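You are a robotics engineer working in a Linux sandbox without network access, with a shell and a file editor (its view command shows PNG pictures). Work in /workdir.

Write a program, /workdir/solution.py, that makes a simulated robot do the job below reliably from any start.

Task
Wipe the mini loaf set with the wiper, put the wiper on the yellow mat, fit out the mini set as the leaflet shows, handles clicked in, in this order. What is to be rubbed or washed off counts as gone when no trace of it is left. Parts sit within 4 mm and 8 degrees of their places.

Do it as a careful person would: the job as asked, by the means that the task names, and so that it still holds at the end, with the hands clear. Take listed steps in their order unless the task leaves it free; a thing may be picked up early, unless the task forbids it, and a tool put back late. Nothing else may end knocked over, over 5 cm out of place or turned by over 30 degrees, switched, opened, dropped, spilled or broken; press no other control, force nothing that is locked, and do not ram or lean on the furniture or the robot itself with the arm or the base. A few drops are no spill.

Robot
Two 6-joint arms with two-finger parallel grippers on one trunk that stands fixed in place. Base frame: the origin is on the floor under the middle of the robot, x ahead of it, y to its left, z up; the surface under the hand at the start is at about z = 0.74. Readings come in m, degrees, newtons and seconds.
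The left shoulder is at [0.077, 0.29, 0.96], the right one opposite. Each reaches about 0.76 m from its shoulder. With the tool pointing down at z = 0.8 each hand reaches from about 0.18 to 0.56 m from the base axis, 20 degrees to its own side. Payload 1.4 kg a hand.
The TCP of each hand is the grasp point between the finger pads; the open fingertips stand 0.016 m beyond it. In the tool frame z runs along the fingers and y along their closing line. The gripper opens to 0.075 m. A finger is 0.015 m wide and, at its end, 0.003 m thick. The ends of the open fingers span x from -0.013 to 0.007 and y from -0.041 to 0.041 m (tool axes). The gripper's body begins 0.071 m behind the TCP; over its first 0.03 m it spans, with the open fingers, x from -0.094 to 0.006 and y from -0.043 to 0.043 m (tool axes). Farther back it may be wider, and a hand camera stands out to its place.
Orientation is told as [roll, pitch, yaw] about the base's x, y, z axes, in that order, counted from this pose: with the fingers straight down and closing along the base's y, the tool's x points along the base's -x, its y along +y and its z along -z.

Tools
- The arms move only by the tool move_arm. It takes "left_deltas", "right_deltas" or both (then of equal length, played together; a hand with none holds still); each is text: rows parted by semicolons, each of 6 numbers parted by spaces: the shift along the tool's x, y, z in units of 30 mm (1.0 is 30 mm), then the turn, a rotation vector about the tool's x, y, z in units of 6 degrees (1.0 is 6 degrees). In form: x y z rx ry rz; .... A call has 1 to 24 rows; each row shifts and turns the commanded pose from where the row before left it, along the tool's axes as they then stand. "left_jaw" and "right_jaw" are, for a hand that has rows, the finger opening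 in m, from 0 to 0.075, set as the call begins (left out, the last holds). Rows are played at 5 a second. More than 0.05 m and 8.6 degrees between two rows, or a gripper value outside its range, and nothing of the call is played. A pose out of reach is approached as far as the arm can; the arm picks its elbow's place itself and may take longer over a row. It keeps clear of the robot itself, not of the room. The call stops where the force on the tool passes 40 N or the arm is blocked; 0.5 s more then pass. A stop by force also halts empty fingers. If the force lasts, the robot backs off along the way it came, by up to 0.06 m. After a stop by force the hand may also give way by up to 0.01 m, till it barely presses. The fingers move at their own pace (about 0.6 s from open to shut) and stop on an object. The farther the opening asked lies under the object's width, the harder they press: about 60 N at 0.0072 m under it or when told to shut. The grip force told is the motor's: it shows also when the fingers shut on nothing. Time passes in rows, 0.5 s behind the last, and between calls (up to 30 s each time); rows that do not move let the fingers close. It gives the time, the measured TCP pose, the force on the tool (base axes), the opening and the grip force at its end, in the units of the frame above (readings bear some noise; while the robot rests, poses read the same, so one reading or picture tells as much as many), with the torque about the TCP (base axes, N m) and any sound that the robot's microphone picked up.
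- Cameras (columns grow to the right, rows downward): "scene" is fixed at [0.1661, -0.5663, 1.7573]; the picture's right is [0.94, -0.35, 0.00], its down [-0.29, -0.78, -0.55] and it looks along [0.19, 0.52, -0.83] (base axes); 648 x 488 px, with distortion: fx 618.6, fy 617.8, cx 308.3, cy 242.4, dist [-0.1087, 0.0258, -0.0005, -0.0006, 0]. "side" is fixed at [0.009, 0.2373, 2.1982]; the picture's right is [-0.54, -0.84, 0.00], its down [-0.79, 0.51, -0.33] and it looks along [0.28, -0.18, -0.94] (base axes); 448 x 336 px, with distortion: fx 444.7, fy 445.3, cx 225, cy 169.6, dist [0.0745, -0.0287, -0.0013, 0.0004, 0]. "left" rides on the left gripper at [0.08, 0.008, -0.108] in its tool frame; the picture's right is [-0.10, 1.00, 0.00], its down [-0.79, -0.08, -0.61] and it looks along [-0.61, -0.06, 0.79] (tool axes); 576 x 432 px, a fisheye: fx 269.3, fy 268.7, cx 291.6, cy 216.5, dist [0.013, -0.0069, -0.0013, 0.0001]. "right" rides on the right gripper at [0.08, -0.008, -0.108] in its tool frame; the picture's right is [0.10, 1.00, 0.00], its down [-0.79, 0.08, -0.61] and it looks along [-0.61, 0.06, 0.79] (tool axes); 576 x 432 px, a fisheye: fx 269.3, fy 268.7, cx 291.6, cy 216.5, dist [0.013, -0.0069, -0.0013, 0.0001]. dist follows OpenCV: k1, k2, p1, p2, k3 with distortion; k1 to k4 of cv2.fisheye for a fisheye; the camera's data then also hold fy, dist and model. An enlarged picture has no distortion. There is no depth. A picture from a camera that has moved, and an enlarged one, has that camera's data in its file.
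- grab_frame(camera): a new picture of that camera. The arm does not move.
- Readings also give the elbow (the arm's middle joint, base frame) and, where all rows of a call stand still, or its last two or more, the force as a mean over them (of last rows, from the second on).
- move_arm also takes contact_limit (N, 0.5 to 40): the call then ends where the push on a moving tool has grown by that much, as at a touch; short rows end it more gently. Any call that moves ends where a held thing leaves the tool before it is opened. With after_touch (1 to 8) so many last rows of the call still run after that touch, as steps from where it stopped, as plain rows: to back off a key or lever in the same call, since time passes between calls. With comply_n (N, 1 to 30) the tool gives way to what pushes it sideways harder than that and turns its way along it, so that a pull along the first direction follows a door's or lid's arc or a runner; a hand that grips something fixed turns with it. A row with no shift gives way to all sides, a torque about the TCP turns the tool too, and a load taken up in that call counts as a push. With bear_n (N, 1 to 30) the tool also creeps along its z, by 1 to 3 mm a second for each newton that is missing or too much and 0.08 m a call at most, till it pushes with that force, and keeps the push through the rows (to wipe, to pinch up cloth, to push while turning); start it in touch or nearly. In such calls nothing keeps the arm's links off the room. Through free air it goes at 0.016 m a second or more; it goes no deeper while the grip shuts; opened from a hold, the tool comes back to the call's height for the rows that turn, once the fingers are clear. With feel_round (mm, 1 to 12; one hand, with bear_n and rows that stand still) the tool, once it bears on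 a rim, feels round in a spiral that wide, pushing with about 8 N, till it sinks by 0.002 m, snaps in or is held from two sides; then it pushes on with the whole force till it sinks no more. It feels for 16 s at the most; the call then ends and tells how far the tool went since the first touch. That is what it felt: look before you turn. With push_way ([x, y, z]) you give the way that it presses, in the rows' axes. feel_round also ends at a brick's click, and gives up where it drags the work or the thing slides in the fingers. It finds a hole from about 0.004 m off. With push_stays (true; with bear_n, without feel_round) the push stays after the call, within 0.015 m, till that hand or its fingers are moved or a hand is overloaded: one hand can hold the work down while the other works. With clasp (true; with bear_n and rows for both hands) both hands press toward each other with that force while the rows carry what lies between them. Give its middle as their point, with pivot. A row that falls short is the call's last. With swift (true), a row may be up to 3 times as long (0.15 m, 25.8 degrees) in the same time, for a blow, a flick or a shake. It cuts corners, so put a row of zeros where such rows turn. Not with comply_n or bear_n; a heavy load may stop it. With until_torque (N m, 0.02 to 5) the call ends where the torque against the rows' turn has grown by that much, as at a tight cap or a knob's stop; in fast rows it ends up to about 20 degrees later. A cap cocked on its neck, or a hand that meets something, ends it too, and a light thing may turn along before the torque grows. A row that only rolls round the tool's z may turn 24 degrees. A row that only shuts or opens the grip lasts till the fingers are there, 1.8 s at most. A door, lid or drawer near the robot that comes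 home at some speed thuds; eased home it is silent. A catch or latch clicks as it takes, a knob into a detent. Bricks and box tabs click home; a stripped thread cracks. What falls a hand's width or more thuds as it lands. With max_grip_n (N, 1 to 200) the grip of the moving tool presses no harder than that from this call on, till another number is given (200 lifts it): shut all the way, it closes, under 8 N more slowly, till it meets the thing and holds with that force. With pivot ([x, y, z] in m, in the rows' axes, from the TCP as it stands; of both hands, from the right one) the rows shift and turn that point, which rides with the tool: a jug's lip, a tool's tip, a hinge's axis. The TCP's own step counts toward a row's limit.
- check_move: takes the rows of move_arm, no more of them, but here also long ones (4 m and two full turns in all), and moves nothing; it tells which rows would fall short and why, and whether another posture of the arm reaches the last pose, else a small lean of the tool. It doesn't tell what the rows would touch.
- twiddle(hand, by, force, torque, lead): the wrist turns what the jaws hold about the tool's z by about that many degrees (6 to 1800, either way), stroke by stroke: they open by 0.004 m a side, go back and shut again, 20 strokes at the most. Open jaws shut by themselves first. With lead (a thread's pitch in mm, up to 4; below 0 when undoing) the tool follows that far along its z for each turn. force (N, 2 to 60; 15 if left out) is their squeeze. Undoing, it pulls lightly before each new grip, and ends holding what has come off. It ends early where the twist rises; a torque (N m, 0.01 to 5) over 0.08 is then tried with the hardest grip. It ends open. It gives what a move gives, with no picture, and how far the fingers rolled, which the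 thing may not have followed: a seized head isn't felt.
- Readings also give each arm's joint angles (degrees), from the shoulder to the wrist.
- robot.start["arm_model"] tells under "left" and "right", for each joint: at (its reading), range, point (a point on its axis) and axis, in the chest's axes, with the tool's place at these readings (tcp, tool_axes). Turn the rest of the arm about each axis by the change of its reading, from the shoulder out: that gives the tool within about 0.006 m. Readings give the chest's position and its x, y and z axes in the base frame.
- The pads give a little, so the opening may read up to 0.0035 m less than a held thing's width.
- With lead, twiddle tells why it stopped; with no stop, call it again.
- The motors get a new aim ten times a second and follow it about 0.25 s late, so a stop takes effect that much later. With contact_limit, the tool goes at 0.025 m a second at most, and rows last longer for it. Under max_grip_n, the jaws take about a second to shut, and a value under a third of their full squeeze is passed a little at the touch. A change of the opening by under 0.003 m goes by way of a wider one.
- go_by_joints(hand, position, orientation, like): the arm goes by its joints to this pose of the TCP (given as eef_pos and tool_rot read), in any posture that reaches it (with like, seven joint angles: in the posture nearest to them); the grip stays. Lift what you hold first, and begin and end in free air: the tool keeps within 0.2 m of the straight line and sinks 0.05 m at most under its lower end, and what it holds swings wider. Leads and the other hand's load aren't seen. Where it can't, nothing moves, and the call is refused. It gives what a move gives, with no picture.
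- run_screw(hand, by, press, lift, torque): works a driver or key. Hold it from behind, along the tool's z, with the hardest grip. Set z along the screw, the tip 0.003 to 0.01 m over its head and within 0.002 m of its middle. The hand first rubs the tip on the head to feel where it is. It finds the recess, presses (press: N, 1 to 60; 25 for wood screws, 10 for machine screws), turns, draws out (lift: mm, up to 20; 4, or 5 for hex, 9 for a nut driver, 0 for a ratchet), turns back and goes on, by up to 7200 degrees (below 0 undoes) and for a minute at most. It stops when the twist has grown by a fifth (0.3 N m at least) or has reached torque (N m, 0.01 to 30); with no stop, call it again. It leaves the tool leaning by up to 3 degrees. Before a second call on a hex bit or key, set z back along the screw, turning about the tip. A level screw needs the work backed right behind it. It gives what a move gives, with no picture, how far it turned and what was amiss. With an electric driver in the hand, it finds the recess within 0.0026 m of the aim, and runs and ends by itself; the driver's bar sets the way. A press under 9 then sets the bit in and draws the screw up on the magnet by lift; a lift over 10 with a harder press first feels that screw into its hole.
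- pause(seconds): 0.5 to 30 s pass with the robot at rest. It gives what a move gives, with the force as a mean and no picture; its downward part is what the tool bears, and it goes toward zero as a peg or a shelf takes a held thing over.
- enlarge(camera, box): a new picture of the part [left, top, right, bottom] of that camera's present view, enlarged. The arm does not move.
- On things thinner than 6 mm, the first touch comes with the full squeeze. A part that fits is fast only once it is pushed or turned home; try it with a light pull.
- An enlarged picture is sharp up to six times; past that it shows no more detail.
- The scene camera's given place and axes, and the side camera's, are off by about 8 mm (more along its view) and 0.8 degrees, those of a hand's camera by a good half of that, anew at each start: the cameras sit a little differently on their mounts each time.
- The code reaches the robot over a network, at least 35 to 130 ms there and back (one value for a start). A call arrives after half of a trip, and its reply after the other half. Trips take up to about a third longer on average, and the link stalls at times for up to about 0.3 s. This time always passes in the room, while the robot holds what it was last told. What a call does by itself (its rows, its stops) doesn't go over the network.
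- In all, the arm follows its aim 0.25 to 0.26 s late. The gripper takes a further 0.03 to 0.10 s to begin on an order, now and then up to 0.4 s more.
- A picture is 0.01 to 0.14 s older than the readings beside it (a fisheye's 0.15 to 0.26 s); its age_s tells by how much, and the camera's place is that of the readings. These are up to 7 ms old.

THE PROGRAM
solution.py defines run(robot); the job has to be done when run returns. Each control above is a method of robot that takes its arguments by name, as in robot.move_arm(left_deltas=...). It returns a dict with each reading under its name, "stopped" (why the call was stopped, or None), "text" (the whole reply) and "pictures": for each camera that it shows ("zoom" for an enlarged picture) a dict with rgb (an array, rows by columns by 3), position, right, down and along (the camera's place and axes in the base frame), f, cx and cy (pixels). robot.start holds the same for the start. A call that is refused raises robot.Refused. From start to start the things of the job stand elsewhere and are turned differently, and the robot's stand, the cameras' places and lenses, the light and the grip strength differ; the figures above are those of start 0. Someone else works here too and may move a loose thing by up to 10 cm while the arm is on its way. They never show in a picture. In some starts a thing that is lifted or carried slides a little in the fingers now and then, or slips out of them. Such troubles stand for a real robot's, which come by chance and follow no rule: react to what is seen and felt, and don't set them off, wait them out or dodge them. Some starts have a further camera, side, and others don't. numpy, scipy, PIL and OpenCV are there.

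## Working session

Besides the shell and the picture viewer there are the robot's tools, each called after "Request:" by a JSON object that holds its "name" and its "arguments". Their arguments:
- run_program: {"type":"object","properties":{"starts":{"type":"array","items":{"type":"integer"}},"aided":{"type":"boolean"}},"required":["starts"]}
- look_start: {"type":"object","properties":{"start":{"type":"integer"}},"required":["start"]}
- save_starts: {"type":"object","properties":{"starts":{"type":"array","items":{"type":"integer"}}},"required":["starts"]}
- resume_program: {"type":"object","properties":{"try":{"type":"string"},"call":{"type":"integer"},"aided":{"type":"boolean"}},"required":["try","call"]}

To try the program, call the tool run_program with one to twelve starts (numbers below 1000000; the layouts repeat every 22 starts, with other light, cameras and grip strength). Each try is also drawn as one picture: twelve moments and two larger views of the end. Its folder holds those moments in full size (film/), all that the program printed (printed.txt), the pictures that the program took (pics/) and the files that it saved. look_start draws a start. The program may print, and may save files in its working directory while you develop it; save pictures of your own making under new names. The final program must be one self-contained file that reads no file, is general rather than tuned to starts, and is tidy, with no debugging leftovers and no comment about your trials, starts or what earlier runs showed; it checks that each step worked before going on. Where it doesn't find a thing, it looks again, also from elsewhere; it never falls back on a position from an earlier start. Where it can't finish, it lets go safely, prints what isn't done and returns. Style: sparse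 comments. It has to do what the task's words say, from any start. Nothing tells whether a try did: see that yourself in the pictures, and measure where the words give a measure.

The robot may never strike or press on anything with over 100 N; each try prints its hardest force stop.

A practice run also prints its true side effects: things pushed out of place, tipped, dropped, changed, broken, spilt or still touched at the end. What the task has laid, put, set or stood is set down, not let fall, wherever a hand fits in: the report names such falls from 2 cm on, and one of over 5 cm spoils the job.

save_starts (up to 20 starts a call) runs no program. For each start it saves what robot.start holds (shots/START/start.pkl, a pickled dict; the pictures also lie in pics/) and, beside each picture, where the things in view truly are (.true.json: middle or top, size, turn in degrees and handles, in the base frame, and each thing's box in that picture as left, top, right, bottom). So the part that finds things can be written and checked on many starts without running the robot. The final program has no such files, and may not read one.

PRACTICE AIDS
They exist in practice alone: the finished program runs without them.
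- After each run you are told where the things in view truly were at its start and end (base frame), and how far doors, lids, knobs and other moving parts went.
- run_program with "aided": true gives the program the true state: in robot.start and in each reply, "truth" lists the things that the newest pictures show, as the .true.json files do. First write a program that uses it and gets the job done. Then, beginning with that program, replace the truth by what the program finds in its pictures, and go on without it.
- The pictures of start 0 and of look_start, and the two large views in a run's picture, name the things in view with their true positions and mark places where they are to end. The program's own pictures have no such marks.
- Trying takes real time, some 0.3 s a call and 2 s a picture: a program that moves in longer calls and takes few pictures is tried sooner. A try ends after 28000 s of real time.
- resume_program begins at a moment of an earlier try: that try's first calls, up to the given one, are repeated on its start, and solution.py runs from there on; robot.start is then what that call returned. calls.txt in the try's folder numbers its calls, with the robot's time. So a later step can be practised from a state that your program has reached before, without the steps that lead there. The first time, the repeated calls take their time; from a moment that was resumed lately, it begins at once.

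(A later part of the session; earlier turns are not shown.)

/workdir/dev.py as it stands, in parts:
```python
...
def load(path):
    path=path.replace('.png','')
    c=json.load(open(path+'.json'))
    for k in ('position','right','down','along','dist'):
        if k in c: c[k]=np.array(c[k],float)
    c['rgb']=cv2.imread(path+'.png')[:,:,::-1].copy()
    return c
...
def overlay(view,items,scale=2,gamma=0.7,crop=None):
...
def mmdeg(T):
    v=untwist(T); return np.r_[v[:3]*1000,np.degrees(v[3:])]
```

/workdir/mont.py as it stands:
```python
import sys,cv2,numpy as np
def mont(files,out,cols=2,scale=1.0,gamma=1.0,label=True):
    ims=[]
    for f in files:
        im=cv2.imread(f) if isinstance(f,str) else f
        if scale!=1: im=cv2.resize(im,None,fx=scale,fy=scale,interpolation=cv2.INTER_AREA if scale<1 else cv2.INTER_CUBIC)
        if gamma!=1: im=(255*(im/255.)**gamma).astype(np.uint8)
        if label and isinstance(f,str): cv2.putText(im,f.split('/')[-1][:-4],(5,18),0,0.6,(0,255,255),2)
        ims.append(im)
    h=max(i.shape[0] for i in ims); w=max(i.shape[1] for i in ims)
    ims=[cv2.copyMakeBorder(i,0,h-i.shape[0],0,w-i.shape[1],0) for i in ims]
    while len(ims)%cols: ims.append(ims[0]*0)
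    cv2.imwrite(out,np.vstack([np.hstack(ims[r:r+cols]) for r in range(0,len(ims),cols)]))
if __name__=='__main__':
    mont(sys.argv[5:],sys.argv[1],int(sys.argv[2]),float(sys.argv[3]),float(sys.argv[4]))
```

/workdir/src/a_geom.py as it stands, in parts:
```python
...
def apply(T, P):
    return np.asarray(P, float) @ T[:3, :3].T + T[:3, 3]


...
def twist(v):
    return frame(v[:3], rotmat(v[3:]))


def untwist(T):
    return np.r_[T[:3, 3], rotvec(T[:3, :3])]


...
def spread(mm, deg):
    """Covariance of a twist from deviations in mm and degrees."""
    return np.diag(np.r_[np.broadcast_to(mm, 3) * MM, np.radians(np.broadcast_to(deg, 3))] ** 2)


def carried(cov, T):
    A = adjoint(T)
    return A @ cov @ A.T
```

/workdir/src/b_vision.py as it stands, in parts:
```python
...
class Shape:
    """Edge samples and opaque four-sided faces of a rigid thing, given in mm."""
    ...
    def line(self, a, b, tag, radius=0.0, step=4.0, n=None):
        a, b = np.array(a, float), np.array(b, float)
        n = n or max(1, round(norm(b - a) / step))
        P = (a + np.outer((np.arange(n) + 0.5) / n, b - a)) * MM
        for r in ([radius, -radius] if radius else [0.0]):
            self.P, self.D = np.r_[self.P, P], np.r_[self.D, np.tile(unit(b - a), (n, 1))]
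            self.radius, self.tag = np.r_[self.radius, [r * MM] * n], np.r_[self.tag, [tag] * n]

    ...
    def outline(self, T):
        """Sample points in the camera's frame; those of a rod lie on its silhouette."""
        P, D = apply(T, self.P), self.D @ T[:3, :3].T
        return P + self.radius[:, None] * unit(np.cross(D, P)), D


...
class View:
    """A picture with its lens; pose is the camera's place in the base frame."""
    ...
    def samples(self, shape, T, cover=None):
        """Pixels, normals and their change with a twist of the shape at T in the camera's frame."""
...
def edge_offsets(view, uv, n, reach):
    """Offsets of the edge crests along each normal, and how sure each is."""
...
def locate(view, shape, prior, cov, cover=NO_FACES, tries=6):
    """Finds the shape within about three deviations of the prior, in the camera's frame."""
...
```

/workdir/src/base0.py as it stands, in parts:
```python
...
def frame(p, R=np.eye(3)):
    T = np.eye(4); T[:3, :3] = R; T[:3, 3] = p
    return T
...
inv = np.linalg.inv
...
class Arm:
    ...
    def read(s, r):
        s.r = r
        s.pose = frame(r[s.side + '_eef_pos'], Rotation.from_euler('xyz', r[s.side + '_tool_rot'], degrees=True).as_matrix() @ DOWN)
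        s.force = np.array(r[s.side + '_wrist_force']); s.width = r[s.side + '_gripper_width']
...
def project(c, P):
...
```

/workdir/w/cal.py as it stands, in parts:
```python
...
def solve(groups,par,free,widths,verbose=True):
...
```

```bash
cd /workdir; cat > w/f3.py <<'EOF'
from dev import *
def mount(side):
    s=1 if side=='left' else -1
    return frame([0.080,0.0078*s,-0.1074],Rotation.from_matrix(np.array([[-0.0976*s,0.9952,0],[-0.7867,-0.0772*s,-0.6124],[-0.6095,-0.0597*s,0.7905]]).T).as_matrix())
names='x0 x1 x2 t0 t1 t2 t3 t4 z0 z1 z2 z3 z4 g0 g1 bx0 bx1 bx2 bz0 bg0 bg1 tr'.split()
th=np.array([7,7.5,7, 2.2,3.5,6,23.5,25.5, 12,-2,-15,-53,-63, 0.2,5, -6,-36,-65, 10,0.5,4,1.5],float)
def fingers(th,w):
    p=NS(**dict(zip(names,th))); s=Shape(); h=w/MM/2
    xf=lambda z:p.x0+(p.x2-p.x0)*(z-12)/(-75)
    for k in (-1,1):
        o=[(xf(z),k*(h+t),z) for t,z in ((p.t0,p.z0-2),(p.t1,p.z1),(p.t2,p.z2),(p.t3,p.z3),(p.t4,p.z4))]
        for a,b,n in zip(o,o[1:],(5,5,18,6)): s.line(a,b,'outer',n=n)
        s.line((p.x0,k*(h+0.6),p.z0),(p.x0,k*(h+1.4),p.z0),'tip',n=2)
        if w>0.05:
            s.line((p.bx0,k*(h+p.bg0),p.bz0),(p.bx1,k*(h+p.bg1),p.bz0-30),'back',n=12)
    return s
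data=[]
for i in range(22):
    s=pickle.load(open(f'shots/{i}/start.pkl','rb'))
    for side in ('left','right'): data.append(((i,side),View(s['pictures'][side]),0.075))
for st in (3,0,7):
    for side,pose,cmd,q,c,w in pickle.load(open(f'runs/008_start{st}/survey.pkl','rb'))[0:36]:
        if len([d for d in data if d[0]==(st,side)])<10: data.append(((st,side),View(c),round(w,3)))
if __name__=='__main__':
    keys=sorted({d[0] for d in data}); cam={}
    cov=carried(spread(3,0.35),mount('left'))
    for k in keys:
        v,w=[(d[1],d[2]) for d in data if d[0]==k][0]
        f=locate(v,fingers(th,w),inv(mount(k[1])),carried(spread(3,0.35),mount(k[1]))); cam[k]=f.T; v.maps=None
        print(k,round(f.score,2),mmdeg(inv(mount(k[1]))@inv(f.T)))
    pickle.dump(cam,open('w/fcam.pkl','wb'))
    mont([overlay(d[1],[(fingers(th,d[2]),cam[d[0]],(0,0,255))],scale=1.5,gamma=0.5,crop=(110,170,470,400)) for d in data[:12]],'w/a.png',3)
EOF
./py w/f3.py
```

```text
(0, 'left') 0.49 [-1.33  1.97 -9.39 -0.99 -0.43 -0.15]
(0, 'right') 0.49 [  1.65   1.6  -14.16  -1.29  -0.1   -0.34]
(1, 'left') 0.55 [-1.94  1.33 -6.22 -1.02 -0.43 -0.43]
(1, 'right') 0.48 [-0.32  3.32 -5.56 -1.09  0.07  0.04]
(2, 'left') 0.41 [-0.63  5.44 -0.64 -1.31 -0.09  0.01]
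(2, 'right') 0.53 [ 1.46 -2.   -5.51 -0.97  0.13  0.03]
(3, 'left') 0.5 [ 3.76 -2.02 -6.04 -0.97  0.15  0.1 ]
(3, 'right') 0.51 [-0.4  -1.68  3.64 -1.11  0.07 -0.15]
(4, 'left') 0.49 [ 1.57 -3.08 -8.17 -1.28 -0.39 -0.38]
(4, 'right') 0.44 [ -1.93   0.41 -12.94  -0.94   0.05  -0.01]
(5, 'left') 0.53 [-2.92  6.46 -8.98 -1.07 -0.17  0.  ]
(5, 'right') 0.46 [-2.23  1.64 -4.2  -0.91 -0.07 -0.02]
(6, 'left') 0.47 [ 2.53  2.91 -9.57 -0.81 -0.    0.1 ]
(6, 'right') 0.5 [ 2.04  5.97 -3.68 -0.98  0.14  0.27]
(7, 'left') 0.46 [ -1.04   0.05 -14.79  -0.69  -0.16   0.35]
(7, 'right') 0.45 [ -0.02  -2.39 -16.45  -0.93   0.29   0.06]
(8, 'left') 0.55 [ 2.76  7.53 -3.05 -1.41 -0.03 -0.47]
(8, 'right') 0.47 [-2.44 -0.06 -5.47 -1.44  0.   -0.23]
(9, 'left') 0.47 [ 2.04  6.82 -3.48 -1.22 -0.07 -0.02]
(9, 'right') 0.45 [-0.4  -0.03 -6.89 -0.78  0.11  0.16]
(10, 'left') 0.51 [ 4.68  3.28 -5.3  -0.87  0.05 -0.15]
(10, 'right') 0.5 [ 1.09 -1.73  2.44 -0.73 -0.13 -0.53]
(11, 'left') 0.45 [ -2.64  -0.66 -12.42  -1.14  -0.54  -0.22]
(11, 'right') 0.52 [ 2.42  2.51  4.63 -0.95  0.03 -0.29]
(12, 'left') 0.46 [  1.06   1.64 -10.85  -1.18  -0.11   0.26]
(12, 'right') 0.48 [ 0.43  0.96 -9.99 -0.78  0.01 -0.32]
(13, 'left') 0.39 [ 0.71  4.05 -8.17 -0.84 -0.35 -0.34]
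(13, 'right') 0.45 [-0.92 -4.17  1.17 -0.57  0.02 -0.22]
(14, 'left') 0.46 [-4.71 -2.03 -9.64 -0.6  -0.13  0.02]
(14, 'right') 0.45 [ -0.67  -1.8  -15.52  -1.03  -0.12  -0.32]
(15, 'left') 0.46 [ -6.     3.04 -17.74  -0.72  -0.16   0.49]
(15, 'right') 0.52 [-2.15  3.79 -8.34 -1.5   0.19  0.23]
(16, 'left') 0.47 [ 0.87  3.65 -3.   -1.12  0.2   0.19]
(16, 'right') 0.42 [ 1.46  4.34 -6.23 -0.38  0.07 -0.01]
(17, 'left') 0.54 [ 1.21  1.9  -6.97 -0.91 -0.38 -0.33]
(17, 'right') 0.5 [  1.18   2.18 -10.47  -0.94   0.28   0.32]
(18, 'left') 0.45 [ -3.14  -1.48 -12.78  -0.97  -0.56  -0.31]
(18, 'right') 0.45 [ 0.72  3.93 -7.84 -0.63 -0.1  -0.44]
(19, 'left') 0.39 [-2.16 -2.05 -7.59 -0.69  0.11  0.28]
(19, 'right') 0.45 [ 3.81  5.98 -3.37 -0.44  0.08 -0.2 ]
(20, 'left') 0.52 [ 0.46 -3.13 -1.44 -1.1  -0.06 -0.06]
(20, 'right') 0.53 [-2.41  7.22 -5.62 -1.09 -0.04 -0.13]
(21, 'left') 0.48 [ 0.2   7.42 -3.38 -0.5   0.08  0.45]
(21, 'right') 0.46 [  2.5    3.65 -12.35  -0.98   0.03  -0.14]Traceback (most recent call last):
  File "/workdir/w/f3.py", line 32, in <module>
    mont([overlay(d[1],[(fingers(th,d[2]),cam[d[0]],(0,0,255))],scale=1.5,gamma=0.5,crop=(110,170,470,400)) for d in data[:12]],'w/a.png',3)
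          ~~~~~~~^^^^^^^^^^^^^^^^^^^^^^^^^^^^^^^^^^^^^^^^^^^^^^^^^^^^^^^^^^^^^^^^^^^^^^^^^^^^^^^^^^^^^^^^^^
  File "/workdir/dev.py", line 28, in overlay
    if crop: im=im[crop[1]*scale:crop[3]*scale,crop[0]*scale:crop[2]*scale].copy()
                ~~^^^^^^^^^^^^^^^^^^^^^^^^^^^^^^^^^^^^^^^^^^^^^^^^^^^^^^^^^
TypeError: slice indices must be integers or None or have an __index__ method
```

View /workdir/w/a.png

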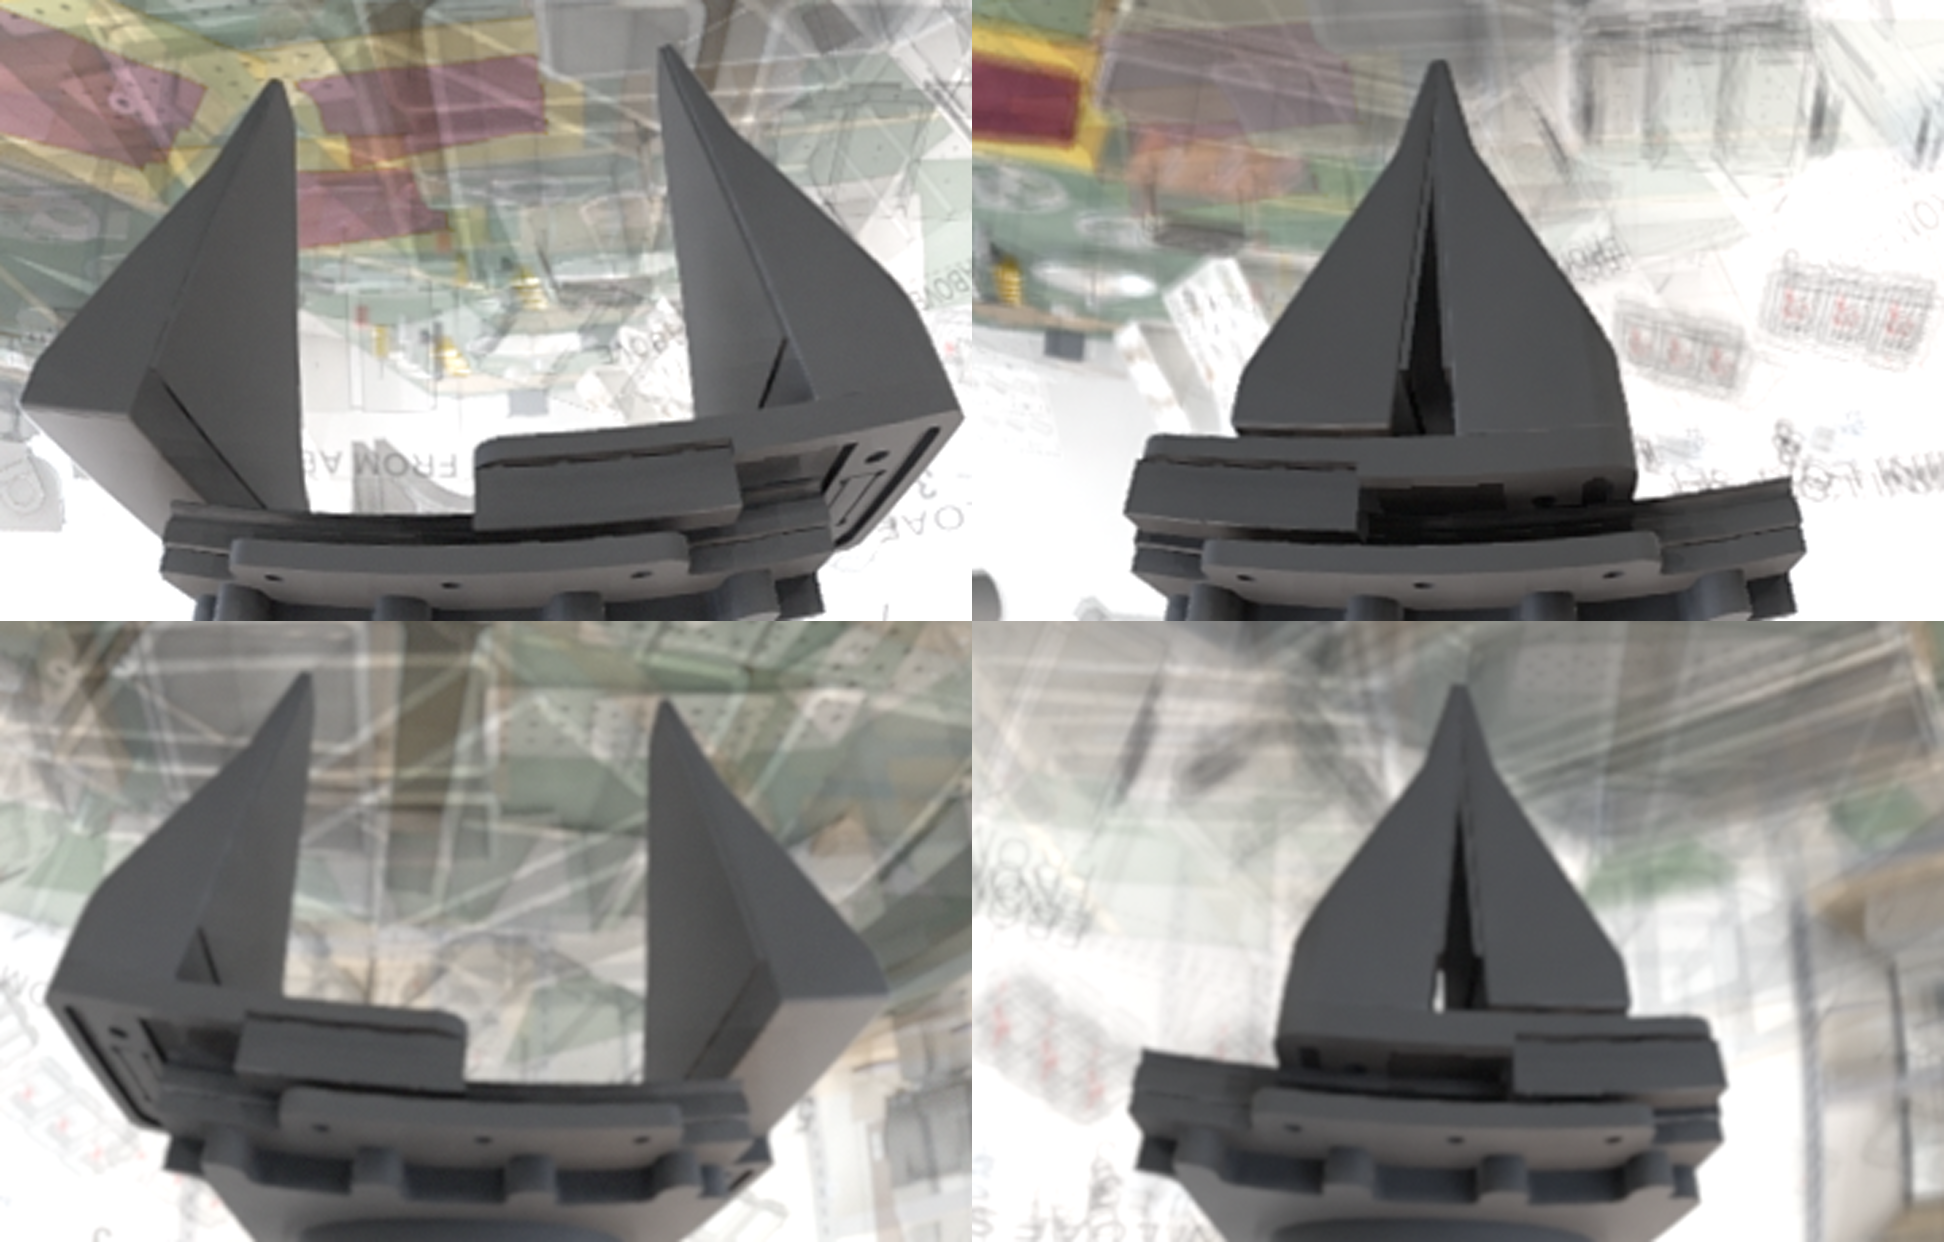

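```bash
cd /workdir; cat > w/f4.py <<'EOF'
from w.f3 import *
cam=pickle.load(open('w/fcam.pkl','rb')); keys=sorted(cam); nt=len(th); th0=th.copy()
PR=inv(spread([2.7,2.7,5.5],0.3))
for it,width in enumerate((2.5,2.5,2,2,1.5,1.5,1.2,1,1,0.8,0.7,0.7,0.7,0.7)):
    N=nt+6*len(keys); H=np.zeros((N,N)); g=np.zeros(N); sc=[]
    ws=sorted({d[2] for d in data})
    S={w:fingers(th,w) for w in ws}; dS={w:[fingers(th+0.01*e,w) for e in np.eye(nt)] for w in ws}
    for k,v,w in data:
        T=cam[k]; uv,n,J,seen=v.samples(S[w],T)
        Jt=np.stack([((v.project(apply(T,s.P))-uv)*n).sum(1)/0.01 for s in dS[w]],1)
        A=np.c_[Jt,(J*n[:,None]).sum(2)]
        at,sure=edge_offsets(v,uv,n,int(3*width)+1)
        ww=sure*np.exp(-0.5*(at/width)**2); tot=ww.sum(1); aim=(ww*at).sum(1)/(tot+1e-9); wt=tot/(tot+0.25)/0.5**2
        ix=np.r_[np.arange(nt),nt+6*keys.index(k)+np.arange(6)]
        H[np.ix_(ix,ix)]+=(A.T*wt)@A; g[ix]+=A.T@(wt*aim); sc.append(ww.max(1).mean())
    H[:nt,:nt]+=np.eye(nt)/5**2; g[:nt]-=(th-th0)/25
    E=[]
    for i,k in enumerate(keys):
        M=mount(k[1]); K=inv(carried(spread([2.7,2.7,5.5],0.3),M)); away=untwist(M@cam[k]); s=slice(nt+6*i,nt+6*i+6)
        H[s,s]+=K; g[s]-=K@away; E.append(mmdeg(inv(M)@inv(cam[k])))
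    x=np.linalg.solve(H,g); th=th+x[:nt]
    for i,k in enumerate(keys): cam[k]=cam[k]@twist(x[nt+6*i:nt+6*i+6])
    print(it,round(np.mean(sc),3),np.mean(E,0),np.std(E,0))
print(dict(zip(names,np.round(th,2).tolist())))
print(np.sqrt(np.diag(inv(H)))[:nt])
for k in keys:
    if k[0] in (0,3,7): print(k,mmdeg(inv(mount(k[1]))@inv(cam[k])))
pickle.dump((th,cam),open('w/fcam2.pkl','wb'))
mont([overlay(d[1],[(fingers(th,d[2]),cam[d[0]],(0,0,255))],scale=2,gamma=0.5,crop=(110,170,470,400)) for d in data[:3]+data[44:47]],'w/a.png',2)
EOF
./py w/f4.py
```

```text
0 0.752 [ 0.    1.74 -7.1  -0.95 -0.06 -0.06] [2.26 3.2  5.13 0.26 0.2  0.26]
1 0.815 [-0.6  -0.04 -0.68 -0.04  0.19 -0.16] [2.33 3.14 5.25 0.32 0.45 0.31]
2 0.835 [-0.41  0.03 -0.34 -0.04  0.14 -0.11] [2.32 3.08 5.6  0.36 0.52 0.37]
3 0.86 [-0.28  0.02 -0.27 -0.04  0.11 -0.05] [2.31 2.99 5.81 0.28 0.52 0.34]
4 0.826 [-0.19 -0.01 -0.22 -0.05  0.09 -0.01] [2.32 2.98 5.93 0.25 0.59 0.3 ]
5 0.831 [-0.18 -0.02 -0.21 -0.05  0.09  0.01] [2.35 2.93 5.92 0.24 0.62 0.27]
6 0.792 [-0.17 -0.03 -0.21 -0.05  0.08  0.01] [2.38 2.92 5.92 0.24 0.64 0.28]
7 0.753 [-0.14 -0.03 -0.22 -0.05  0.07  0.01] [2.38 2.91 5.91 0.25 0.65 0.28]
8 0.755 [-0.11 -0.02 -0.21 -0.05  0.06  0.02] [2.36 2.9  5.9  0.25 0.64 0.28]
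9 0.698 [-0.1  -0.02 -0.21 -0.04  0.06  0.02] [2.35 2.9  5.9  0.25 0.63 0.28]
10 0.664 [-0.07 -0.02 -0.18 -0.04  0.05  0.02] [2.32 2.87 5.9  0.26 0.6  0.27]
11 0.668 [-0.06 -0.01 -0.13 -0.04  0.04  0.02] [2.27 2.85 5.9  0.27 0.55 0.27]
12 0.671 [-0.03 -0.   -0.07 -0.03  0.03  0.02] [2.22 2.83 5.91 0.27 0.5  0.27]
13 0.674 [-0.01  0.01 -0.03 -0.03  0.02  0.02] [2.18 2.83 5.91 0.28 0.46 0.27]
{'x0': 8.05, 'x1': 7.5, 'x2': 8.68, 't0': 2.01, 't1': 3.84, 't2': 6.28, 't3': 22.39, 't4': 22.88, 'z0': 12.46, 'z1': 0.12, 'z2': -13.98, 'z3': -53.67, 'z4': -63.09, 'g0': 0.2, 'g1': 5.0, 'bx0': -6.21, 'bx1': -33.49, 'bx2': -65.0, 'bz0': 7.72, 'bg0': -1.2, 'bg1': 0.32, 'tr': 1.5}
[0.58 5.   0.58 0.03 0.71 0.04 0.03 0.29 0.66 4.02 0.68 0.67 4.99 5.   5.   2.84 2.84 5.   3.15 0.19 0.18 5.  ]
(0, 'left') [-2.1   1.66 -3.54  0.45 -0.12 -0.15]
(0, 'right') [ 1.38  0.5  -5.54  0.07  0.14 -0.15]
(3, 'left') [ 3.57 -3.43  2.56  0.24  0.04  0.  ]
(3, 'right') [-0.38 -3.53 12.38  0.18  0.35  0.07]
(7, 'left') [-0.81 -1.06 -6.81  0.41 -0.31  0.31]
(7, 'right') [  1.42  -2.84 -10.4    0.26  -0.07   0.36]
```

View /workdir/w/a.png

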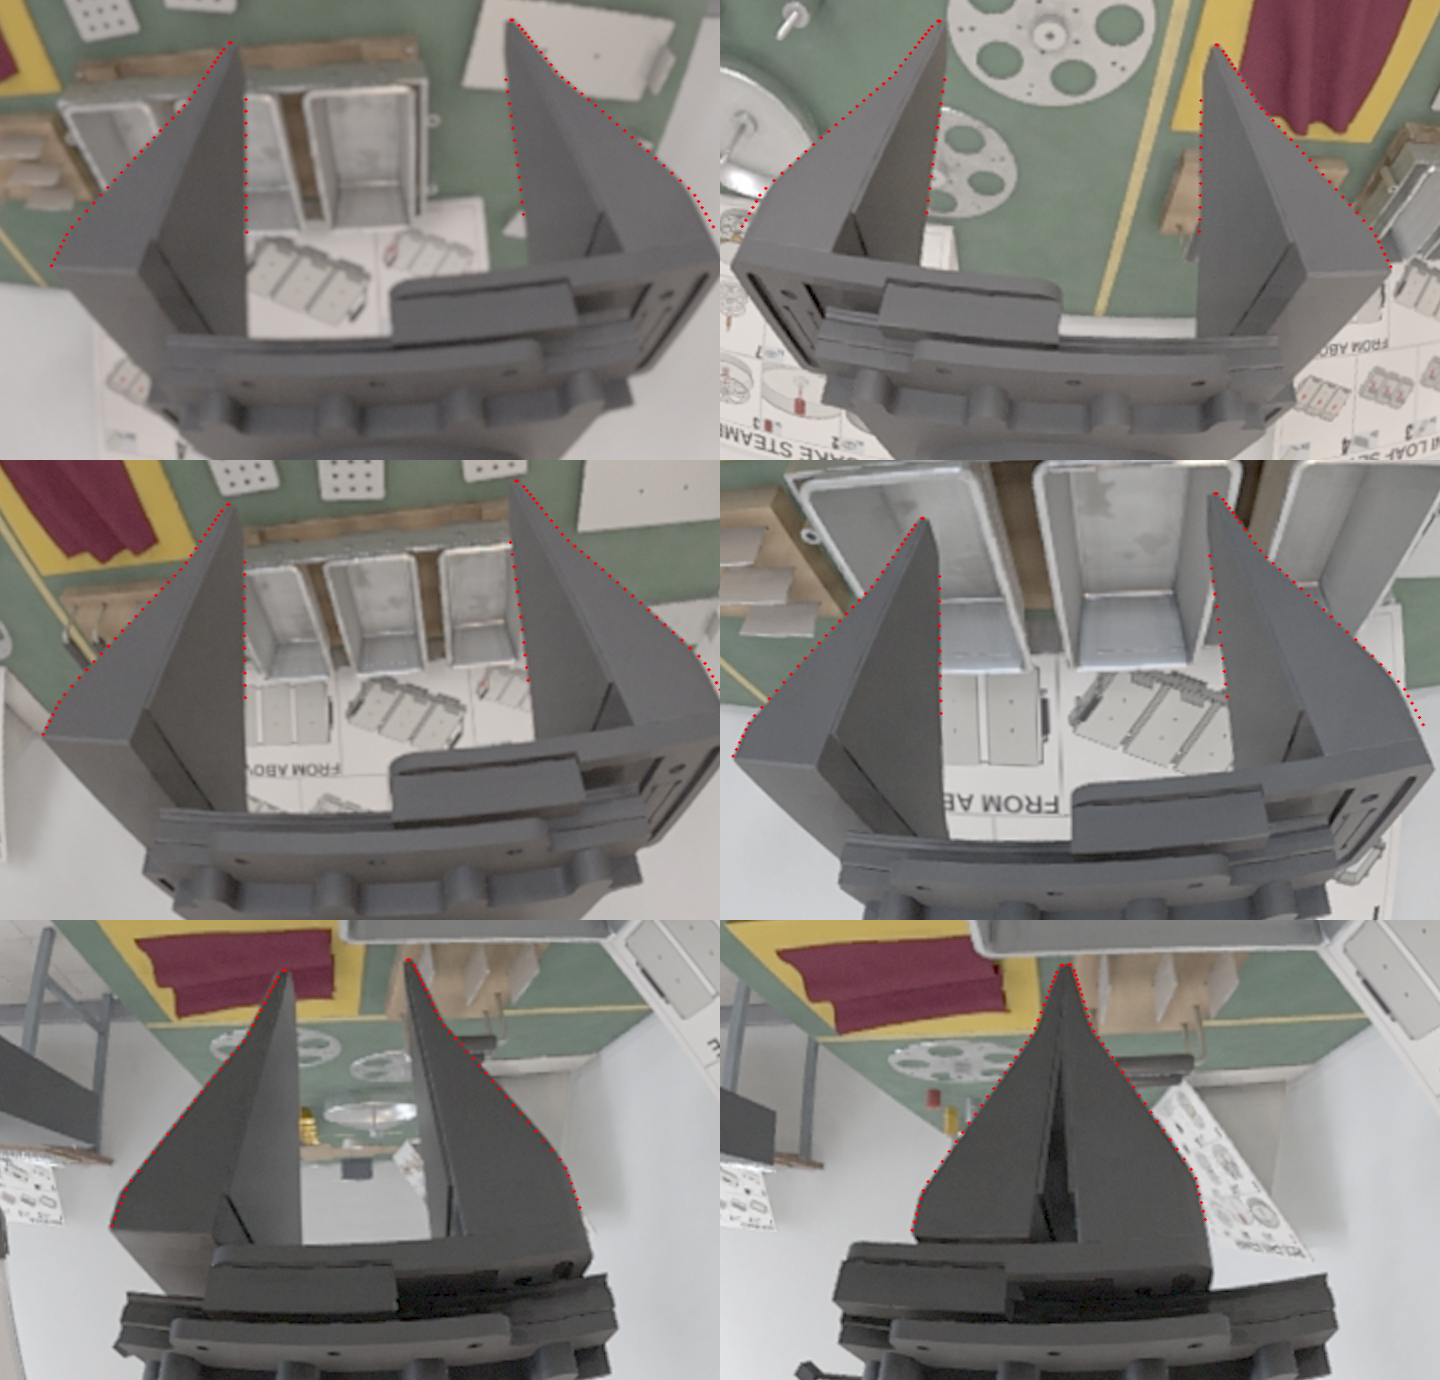

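```bash
cd /workdir; python3 - <<'EOF'
s=open('w/f3.py').read()
s=s.replace("bg1 tr'","bg1 h0 h30 h75 t5 z5'").replace("th=np.array([7,7.5,7, 2.2,3.5,6,23.5,25.5, 12,-2,-15,-53,-63, 0.2,5, -6,-36,-65, 10,0.5,4,1.5],float)","th=np.array([8,7.5,8.7, 2.0,3.8,6.3,22.4,22.9, 12.5,0,-14,-53.7,-63, 0.2,5, -6,-33.5,-65, 7.7,-1.2,.3,0,0,0,14.3,-33.8],float)")
s=s.replace("h=w/MM/2","h=w/MM/2+(p.h0 if w<0.01 else p.h30 if w<0.05 else p.h75)")
s=s.replace("(p.t2,p.z2),(p.t3","(p.t2,p.z2),(p.t5,-33.8),(p.t3").replace("(5,5,18,6)","(5,5,9,9,5)")
open('w/f3.py','w').write(s)
s=open('w/f4.py').read()
s=s.replace("cam=pickle.load(open('w/fcam.pkl','rb'))","cam=pickle.load(open('w/fcam2.pkl','rb'))[1]").replace("(2.5,2.5,2,2,1.5,1.5,1.2,1,1,0.8,0.7,0.7,0.7,0.7)","(1.5,1.5,1.5,1.2,1,1,0.8,0.7,0.7,0.7,0.7,0.7)").replace("pickle.dump((th,cam),open('w/fcam2.pkl'","pickle.dump((th,cam),open('w/fcam3.pkl'")
s=s.replace("    E=[]","    H[names.index('h30'),names.index('h30')]+=1e6; E=[]")
open('w/f4.py','w').write(s)
EOF
./py w/f4.py | tail -12
```

```text
8 0.733 [ 0.04 -0.55  1.31 -0.02  0.01  0.05] [2.6  3.1  6.31 0.26 0.47 0.27]
9 0.728 [ 0.07 -0.61  1.46 -0.01 -0.    0.06] [2.62 3.13 6.39 0.26 0.43 0.28]
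10 0.727 [ 0.11 -0.69  1.63 -0.01 -0.01  0.06] [2.68 3.17 6.47 0.26 0.43 0.28]
11 0.722 [ 0.14 -0.79  1.96 -0.01 -0.02  0.07] [2.73 3.2  6.54 0.25 0.42 0.28]
{'x0': -0.83, 'x1': 7.5, 'x2': -1.02, 't0': 4.49, 't1': 9.21, 't2': 9.97, 't3': 28.16, 't4': 27.31, 'z0': 28.65, 'z1': 0.59, 'z2': -2.1, 'z3': -46.32, 'z4': -62.6, 'g0': 0.2, 'g1': 5.0, 'bx0': -15.19, 'bx1': -43.19, 'bx2': -65.0, 'bz0': 25.63, 'bg0': 1.13, 'bg1': 2.58, 'h0': -2.56, 'h30': 0.0, 'h75': 1.96, 't5': 23.42, 'z5': -33.8}
[0.8  5.   0.79 0.21 0.28 0.27 0.46 0.5  1.05 0.88 0.82 0.46 5.   5.   5.   2.92 2.92 5.   3.26 0.25 0.24 0.19 0.   0.26 0.55 5.  ]
(0, 'left') [-1.77  0.54 -1.7   0.36  0.01 -0.26]
(0, 'right') [ 0.83 -0.94 -3.92 -0.09  0.04 -0.12]
(3, 'left') [ 4.85 -5.32  4.8   0.03  0.08 -0.08]
(3, 'right') [-0.99 -5.27 16.35  0.12  0.19  0.17]
(7, 'left') [-0.24 -2.51 -5.68  0.28 -0.21  0.22]
(7, 'right') [ 1.04 -4.89 -9.43 -0.03 -0.21  0.47]
```

```bash
cd /workdir; python3 - <<'EOF'
s=open('w/f3.py').read()
a=s.index("names="); b=s.index("data=[]")
s=s[:a]+'''names='x0 x2 t0 t1 t2 t3 t4 z0 z2 z3 bx0 bx1 bg0 bg1 r0 r1'.split()
th=np.array([7.5,7.5, 1.5,3.3,5.5,21.4,21.9, 12.5,-14,-53.7, -6,-33.5,-0.5,.3,0.5,1.0],float)
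def fingers(th,w):
    p=NS(**dict(zip(names,th))); s=Shape(); h=w/MM/2
    xf=lambda z:p.x0+(p.x2-p.x0)*(z-12)/(-75)
    for k in (-1,1):
        o=[(xf(z),k*(h+t),z) for t,z in ((p.t0,p.z0-2),(p.t1,0),(p.t2,p.z2),(p.t3,p.z3),(p.t4,-63))]
        for j,(a,b,n) in enumerate(zip(o,o[1:],(5,5,18,5))):
            s.line(a,b,'outer',n=n); s.radius[-n:]=k*(p.r0 if j<2 else p.r1)*MM
        s.line((p.x0,k*(h+0.6),p.z0),(p.x0,k*(h+1.4),p.z0),'tip',n=2)
        if w>0.05:
            s.line((p.bx0,k*(h+p.bg0),8),(p.bx1,k*(h+p.bg1),-22),'back',n=12)
    return s
'''+s[b:]
open('w/f3.py','w').write(s)
s=open('w/f4.py').read()
s=s.replace("H[names.index('h30'),names.index('h30')]+=1e6; ","").replace("apply(T,s.P)","s.outline(T)[0]").replace("(1.5,1.5,1.5,1.2,1,1,0.8,0.7,0.7,0.7,0.7,0.7)","(2,1.5,1.5,1.5,1.2,1,1,0.8,0.7,0.7,0.7,0.7,0.7,0.7,0.7,0.7)")
open('w/f4.py','w').write(s)
EOF
./py w/f4.py | tail -14
```

```text
10 0.634 [-0.13 -2.56 11.75  0.05  0.08  0.02] [2.25 2.9  6.04 0.28 0.36 0.26]
11 0.648 [-0.12 -2.61 12.09  0.05  0.08  0.03] [2.2  2.91 6.05 0.28 0.33 0.25]
12 0.654 [-0.18 -2.65 12.29  0.06  0.09  0.02] [2.18 2.92 6.05 0.28 0.31 0.25]
13 0.655 [-0.19 -2.62 12.26  0.06  0.1   0.02] [2.17 2.93 6.05 0.28 0.28 0.25]
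14 0.656 [-0.19 -2.6  12.25  0.06  0.1   0.02] [2.17 2.94 6.03 0.26 0.26 0.25]
15 0.656 [-0.18 -2.6  12.31  0.06  0.09  0.02] [2.17 2.93 6.02 0.25 0.24 0.25]
{'x0': 6.55, 'x2': 7.6, 't0': 9.21, 't1': 11.81, 't2': 16.77, 't3': 28.42, 't4': 28.35, 'z0': 17.91, 'z2': -12.77, 'z3': -42.34, 'bx0': -23.33, 'bx1': -52.86, 'bg0': -0.44, 'bg1': 2.01, 'r0': -6.95, 'r1': -6.85}
[0.51 0.51 0.25 0.21 1.75 0.21 0.21 0.32 4.41 0.17 0.77 0.75 0.13 0.13 0.25 0.24]
(0, 'left') [-2.14 -1.2   9.01  0.47  0.09 -0.27]
(0, 'right') [ 1.44 -2.32  6.92  0.12 -0.07 -0.03]
(3, 'left') [ 3.09 -6.41 14.68  0.16  0.45 -0.21]
(3, 'right') [-0.32 -6.49 24.9   0.14  0.13  0.28]
(7, 'left') [-0.99 -3.73  5.5   0.51 -0.05  0.18]
(7, 'right') [ 1.65 -5.98  1.91  0.11 -0.32  0.56]
```

```bash
cd /workdir; cat > w/f5.py <<'EOF'
from w.f3 import *
cam=pickle.load(open('w/fcam2.pkl','rb'))[1]
for st,side in ((3,'left'),(7,'right'),(0,'left')):
  log=[l for l in pickle.load(open(f'runs/008_start{st}/survey.pkl','rb')) if l[0]==side]
  v=View(log[0][4]); R=inv(mount(side))[:3,:3]
  print(st,side,[round(l[5],4) for l in log[:9]])
  ims={w0:np.mean([l[4]['rgb'].mean(2) for l in log if abs(l[5]-w0)<0.002],0).astype(np.float32) for w0 in (0,0.03,0.075)}
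  for phi in np.arange(32,60,3.):
    t=np.arange(-0.9,0.9,0.0005); d=np.c_[-np.sin(np.radians(phi))+0*t,t,np.cos(np.radians(phi))+0*t]
    uv=v.project(d@R.T).astype(np.float32); out=[]
    for w0,im in ims.items():
        g=cv2.remap(im,uv[None,:,0],uv[None,:,1],cv2.INTER_CUBIC)[0]; s=ndimage.gaussian_filter1d(g,5,order=1)
        T=cam[st,side]; S=fingers(th,w0); P=apply(T,S.P[S.tag=='outer'])@R; ph=np.degrees(np.arctan2(-P[:,0],P[:,2])); tt=P[:,1]/np.hypot(P[:,0],P[:,2]); h=len(P)//2
        e=[]
        for k,sl in ((-1,slice(0,h)),(1,slice(h,None))):
            t0=np.interp(phi,ph[sl],tt[sl]); m=abs(t-t0)<0.025; e.append(t[m][np.argmax(k*s[m])])
        out.append(e)
    o=np.array(out); print(phi,'rho 0-30',15/abs(o[1]-o[0]),'rho 30-75',22.5/abs(o[2]-o[1]),'y closed',o[0]*37.5/abs(o[2]-o[0]))
EOF
./py w/f5.py
```

```text
3 left [0.075, 0.0301, 0.0, 0.0751, 0.0303, 0.0, 0.0751, 0.0301, 0.0]
32.0 rho 0-30 [128.76 107.53] rho 30-75 [177.17 124.65] y closed [-16.86 -11.25]
35.0 rho 0-30 [122.45 122.95] rho 30-75 [130.81 131.58] y closed [-15.09  -8.06]
38.0 rho 0-30 [112.36 114.5 ] rho 30-75 [122.62 121.29] y closed [-16.92  -6.1 ]
41.0 rho 0-30 [105.63 106.38] rho 30-75 [115.68 115.38] y closed [-19.84  -3.24]
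44.0 rho 0-30 [100.33  99.67] rho 30-75 [108.17 108.96] y closed [-23.29   0.26]
47.0 rho 0-30 [95.24 95.54] rho 30-75 [102.74 103.45] y closed [-26.44   3.5 ]
50.0 rho 0-30 [90.91 91.46] rho 30-75 [98.04 98.04] y closed [-29.23   6.39]
53.0 rho 0-30 [89.55 87.46] rho 30-75 [92.21 93.36] y closed [-32.03   8.77]
56.0 rho 0-30 [86.21 85.47] rho 30-75 [88.76 92.02] y closed [-34.12  10.98]
59.0 rho 0-30 [84.51 83.33] rho 30-75 [85.88 89.64] y closed [-34.98  11.48]
7 right [0.0748, 0.0299, 0.0, 0.075, 0.0295, 0.0, 0.0753, 0.0305, 0.0001]
32.0 rho 0-30 [157.07 204.08] rho 30-75 [145.16 141.07] y closed [ 8.61 12.8 ]
35.0 rho 0-30 [135.75 135.14] rho 30-75 [147.06 141.51] y closed [ 4.06 10.56]
38.0 rho 0-30 [127.12 113.64] rho 30-75 [137.2  144.23] y closed [ 1.8  12.76]
41.0 rho 0-30 [119.52 117.19] rho 30-75 [124.65 125.35] y closed [-1.41 16.04]
44.0 rho 0-30 [111.94 112.36] rho 30-75 [122.28 118.42] y closed [-5.37 20.17]
47.0 rho 0-30 [106.01 106.38] rho 30-75 [113.92 112.22] y closed [-8.79 23.66]
50.0 rho 0-30 [101.69 102.04] rho 30-75 [109.49 106.89] y closed [-12.   26.8]
53.0 rho 0-30 [99.01 97.4 ] rho 30-75 [105.88 102.27] y closed [-14.68  29.53]
56.0 rho 0-30 [96.46 94.34] rho 30-75 [103.45  99.56] y closed [-15.53  30.78]
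59.0 rho 0-30 [ 94.04 101.69] rho 30-75 [100.67 103.45] y closed [-15.86  32.52]
0 left [0.075, 0.0301, 0.0001, 0.0749, 0.0299, 0.0, 0.0751, 0.0301, 0.0]
32.0 rho 0-30 [131.   136.36] rho 30-75 [144.23 144.23] y closed [-7.62 -3.1 ]
35.0 rho 0-30 [125.   123.46] rho 30-75 [131.58 133.93] y closed [-10.31  -0.78]
38.0 rho 0-30 [113.21 114.94] rho 30-75 [122.62 123.63] y closed [-12.58   1.68]
41.0 rho 0-30 [107.91 107.53] rho 30-75 [115.68 115.09] y closed [-16.87   5.71]
44.0 rho 0-30 [101.35 100.67] rho 30-75 [108.17 110.02] y closed [-20.38   9.28]
47.0 rho 0-30 [95.54 97.09] rho 30-75 [104.41 103.69] y closed [-23.56  12.62]
50.0 rho 0-30 [92.02 93.46] rho 30-75 [98.04 97.83] y closed [-26.32  15.32]
53.0 rho 0-30 [90.09 90.09] rho 30-75 [92.59 97.4 ] y closed [-28.71  17.45]
56.0 rho 0-30 [85.23 87.21] rho 30-75 [90.18 93.56] y closed [-28.69  17.59]
59.0 rho 0-30 [107.14  85.47] rho 30-75 [86.37 89.82] y closed [-31.27  17.69]
```

```bash
cd /workdir; python3 - <<'EOF'
s=open('w/f3.py').read()
s=s.replace("; s.radius[-n:]=k*(p.r0 if j<2 else p.r1)*MM","").replace("if len([d for d in data if d[0]==(st,side)])<10:","if w>0.01 and len([d for d in data if d[0]==(st,side)])<8:")
s=s.replace("th=np.array([7.5,7.5, 1.5,3.3,5.5,21.4,21.9, 12.5,-14,-53.7, -6,-33.5,-0.5,.3,0.5,1.0]","th=np.array([8,8.7, 2.0,3.8,6.3,22.4,22.9, 12.5,-14,-53.7, -6,-33.5,-1.2,.3,0.5,1.0]")
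open('w/f3.py','w').write(s)
EOF
./py w/f4.py | tail -12
```

```text
12 0.75 [-0.06 -0.01 -0.77 -0.02  0.04  0.04] [2.33 2.89 6.13 0.29 0.36 0.27]
13 0.751 [-0.07 -0.01 -0.76 -0.02  0.05  0.04] [2.32 2.89 6.12 0.28 0.35 0.27]
14 0.752 [-0.07 -0.01 -0.75 -0.02  0.05  0.04] [2.32 2.9  6.12 0.28 0.35 0.27]
15 0.753 [-0.07 -0.01 -0.75 -0.02  0.05  0.03] [2.32 2.9  6.11 0.28 0.34 0.27]
{'x0': 6.11, 'x2': 7.46, 't0': 3.35, 't1': 5.65, 't2': 7.63, 't3': 23.12, 't4': 24.0, 'z0': 15.82, 'z2': -11.84, 'z3': -50.75, 'bx0': -12.18, 'bx1': -39.18, 'bg0': 0.26, 'bg1': 1.93, 'r0': 0.5, 'r1': 1.0}
[0.57 0.56 0.05 0.12 0.05 0.05 0.08 0.65 0.67 0.66 1.13 1.11 0.12 0.11 5.   5.  ]
(0, 'left') [-2.39  1.56 -4.29  0.45  0.04 -0.21]
(0, 'right') [ 1.62  0.19 -6.78 -0.04 -0.03 -0.2 ]
(3, 'left') [ 3.3  -3.71  1.25  0.17  0.29 -0.05]
(3, 'right') [-0.28 -3.8  11.95  0.19  0.2   0.09]
(7, 'left') [-1.31 -1.22 -8.36  0.33 -0.06  0.25]
(7, 'right') [  1.91  -3.47 -11.94   0.01  -0.31   0.39]
```

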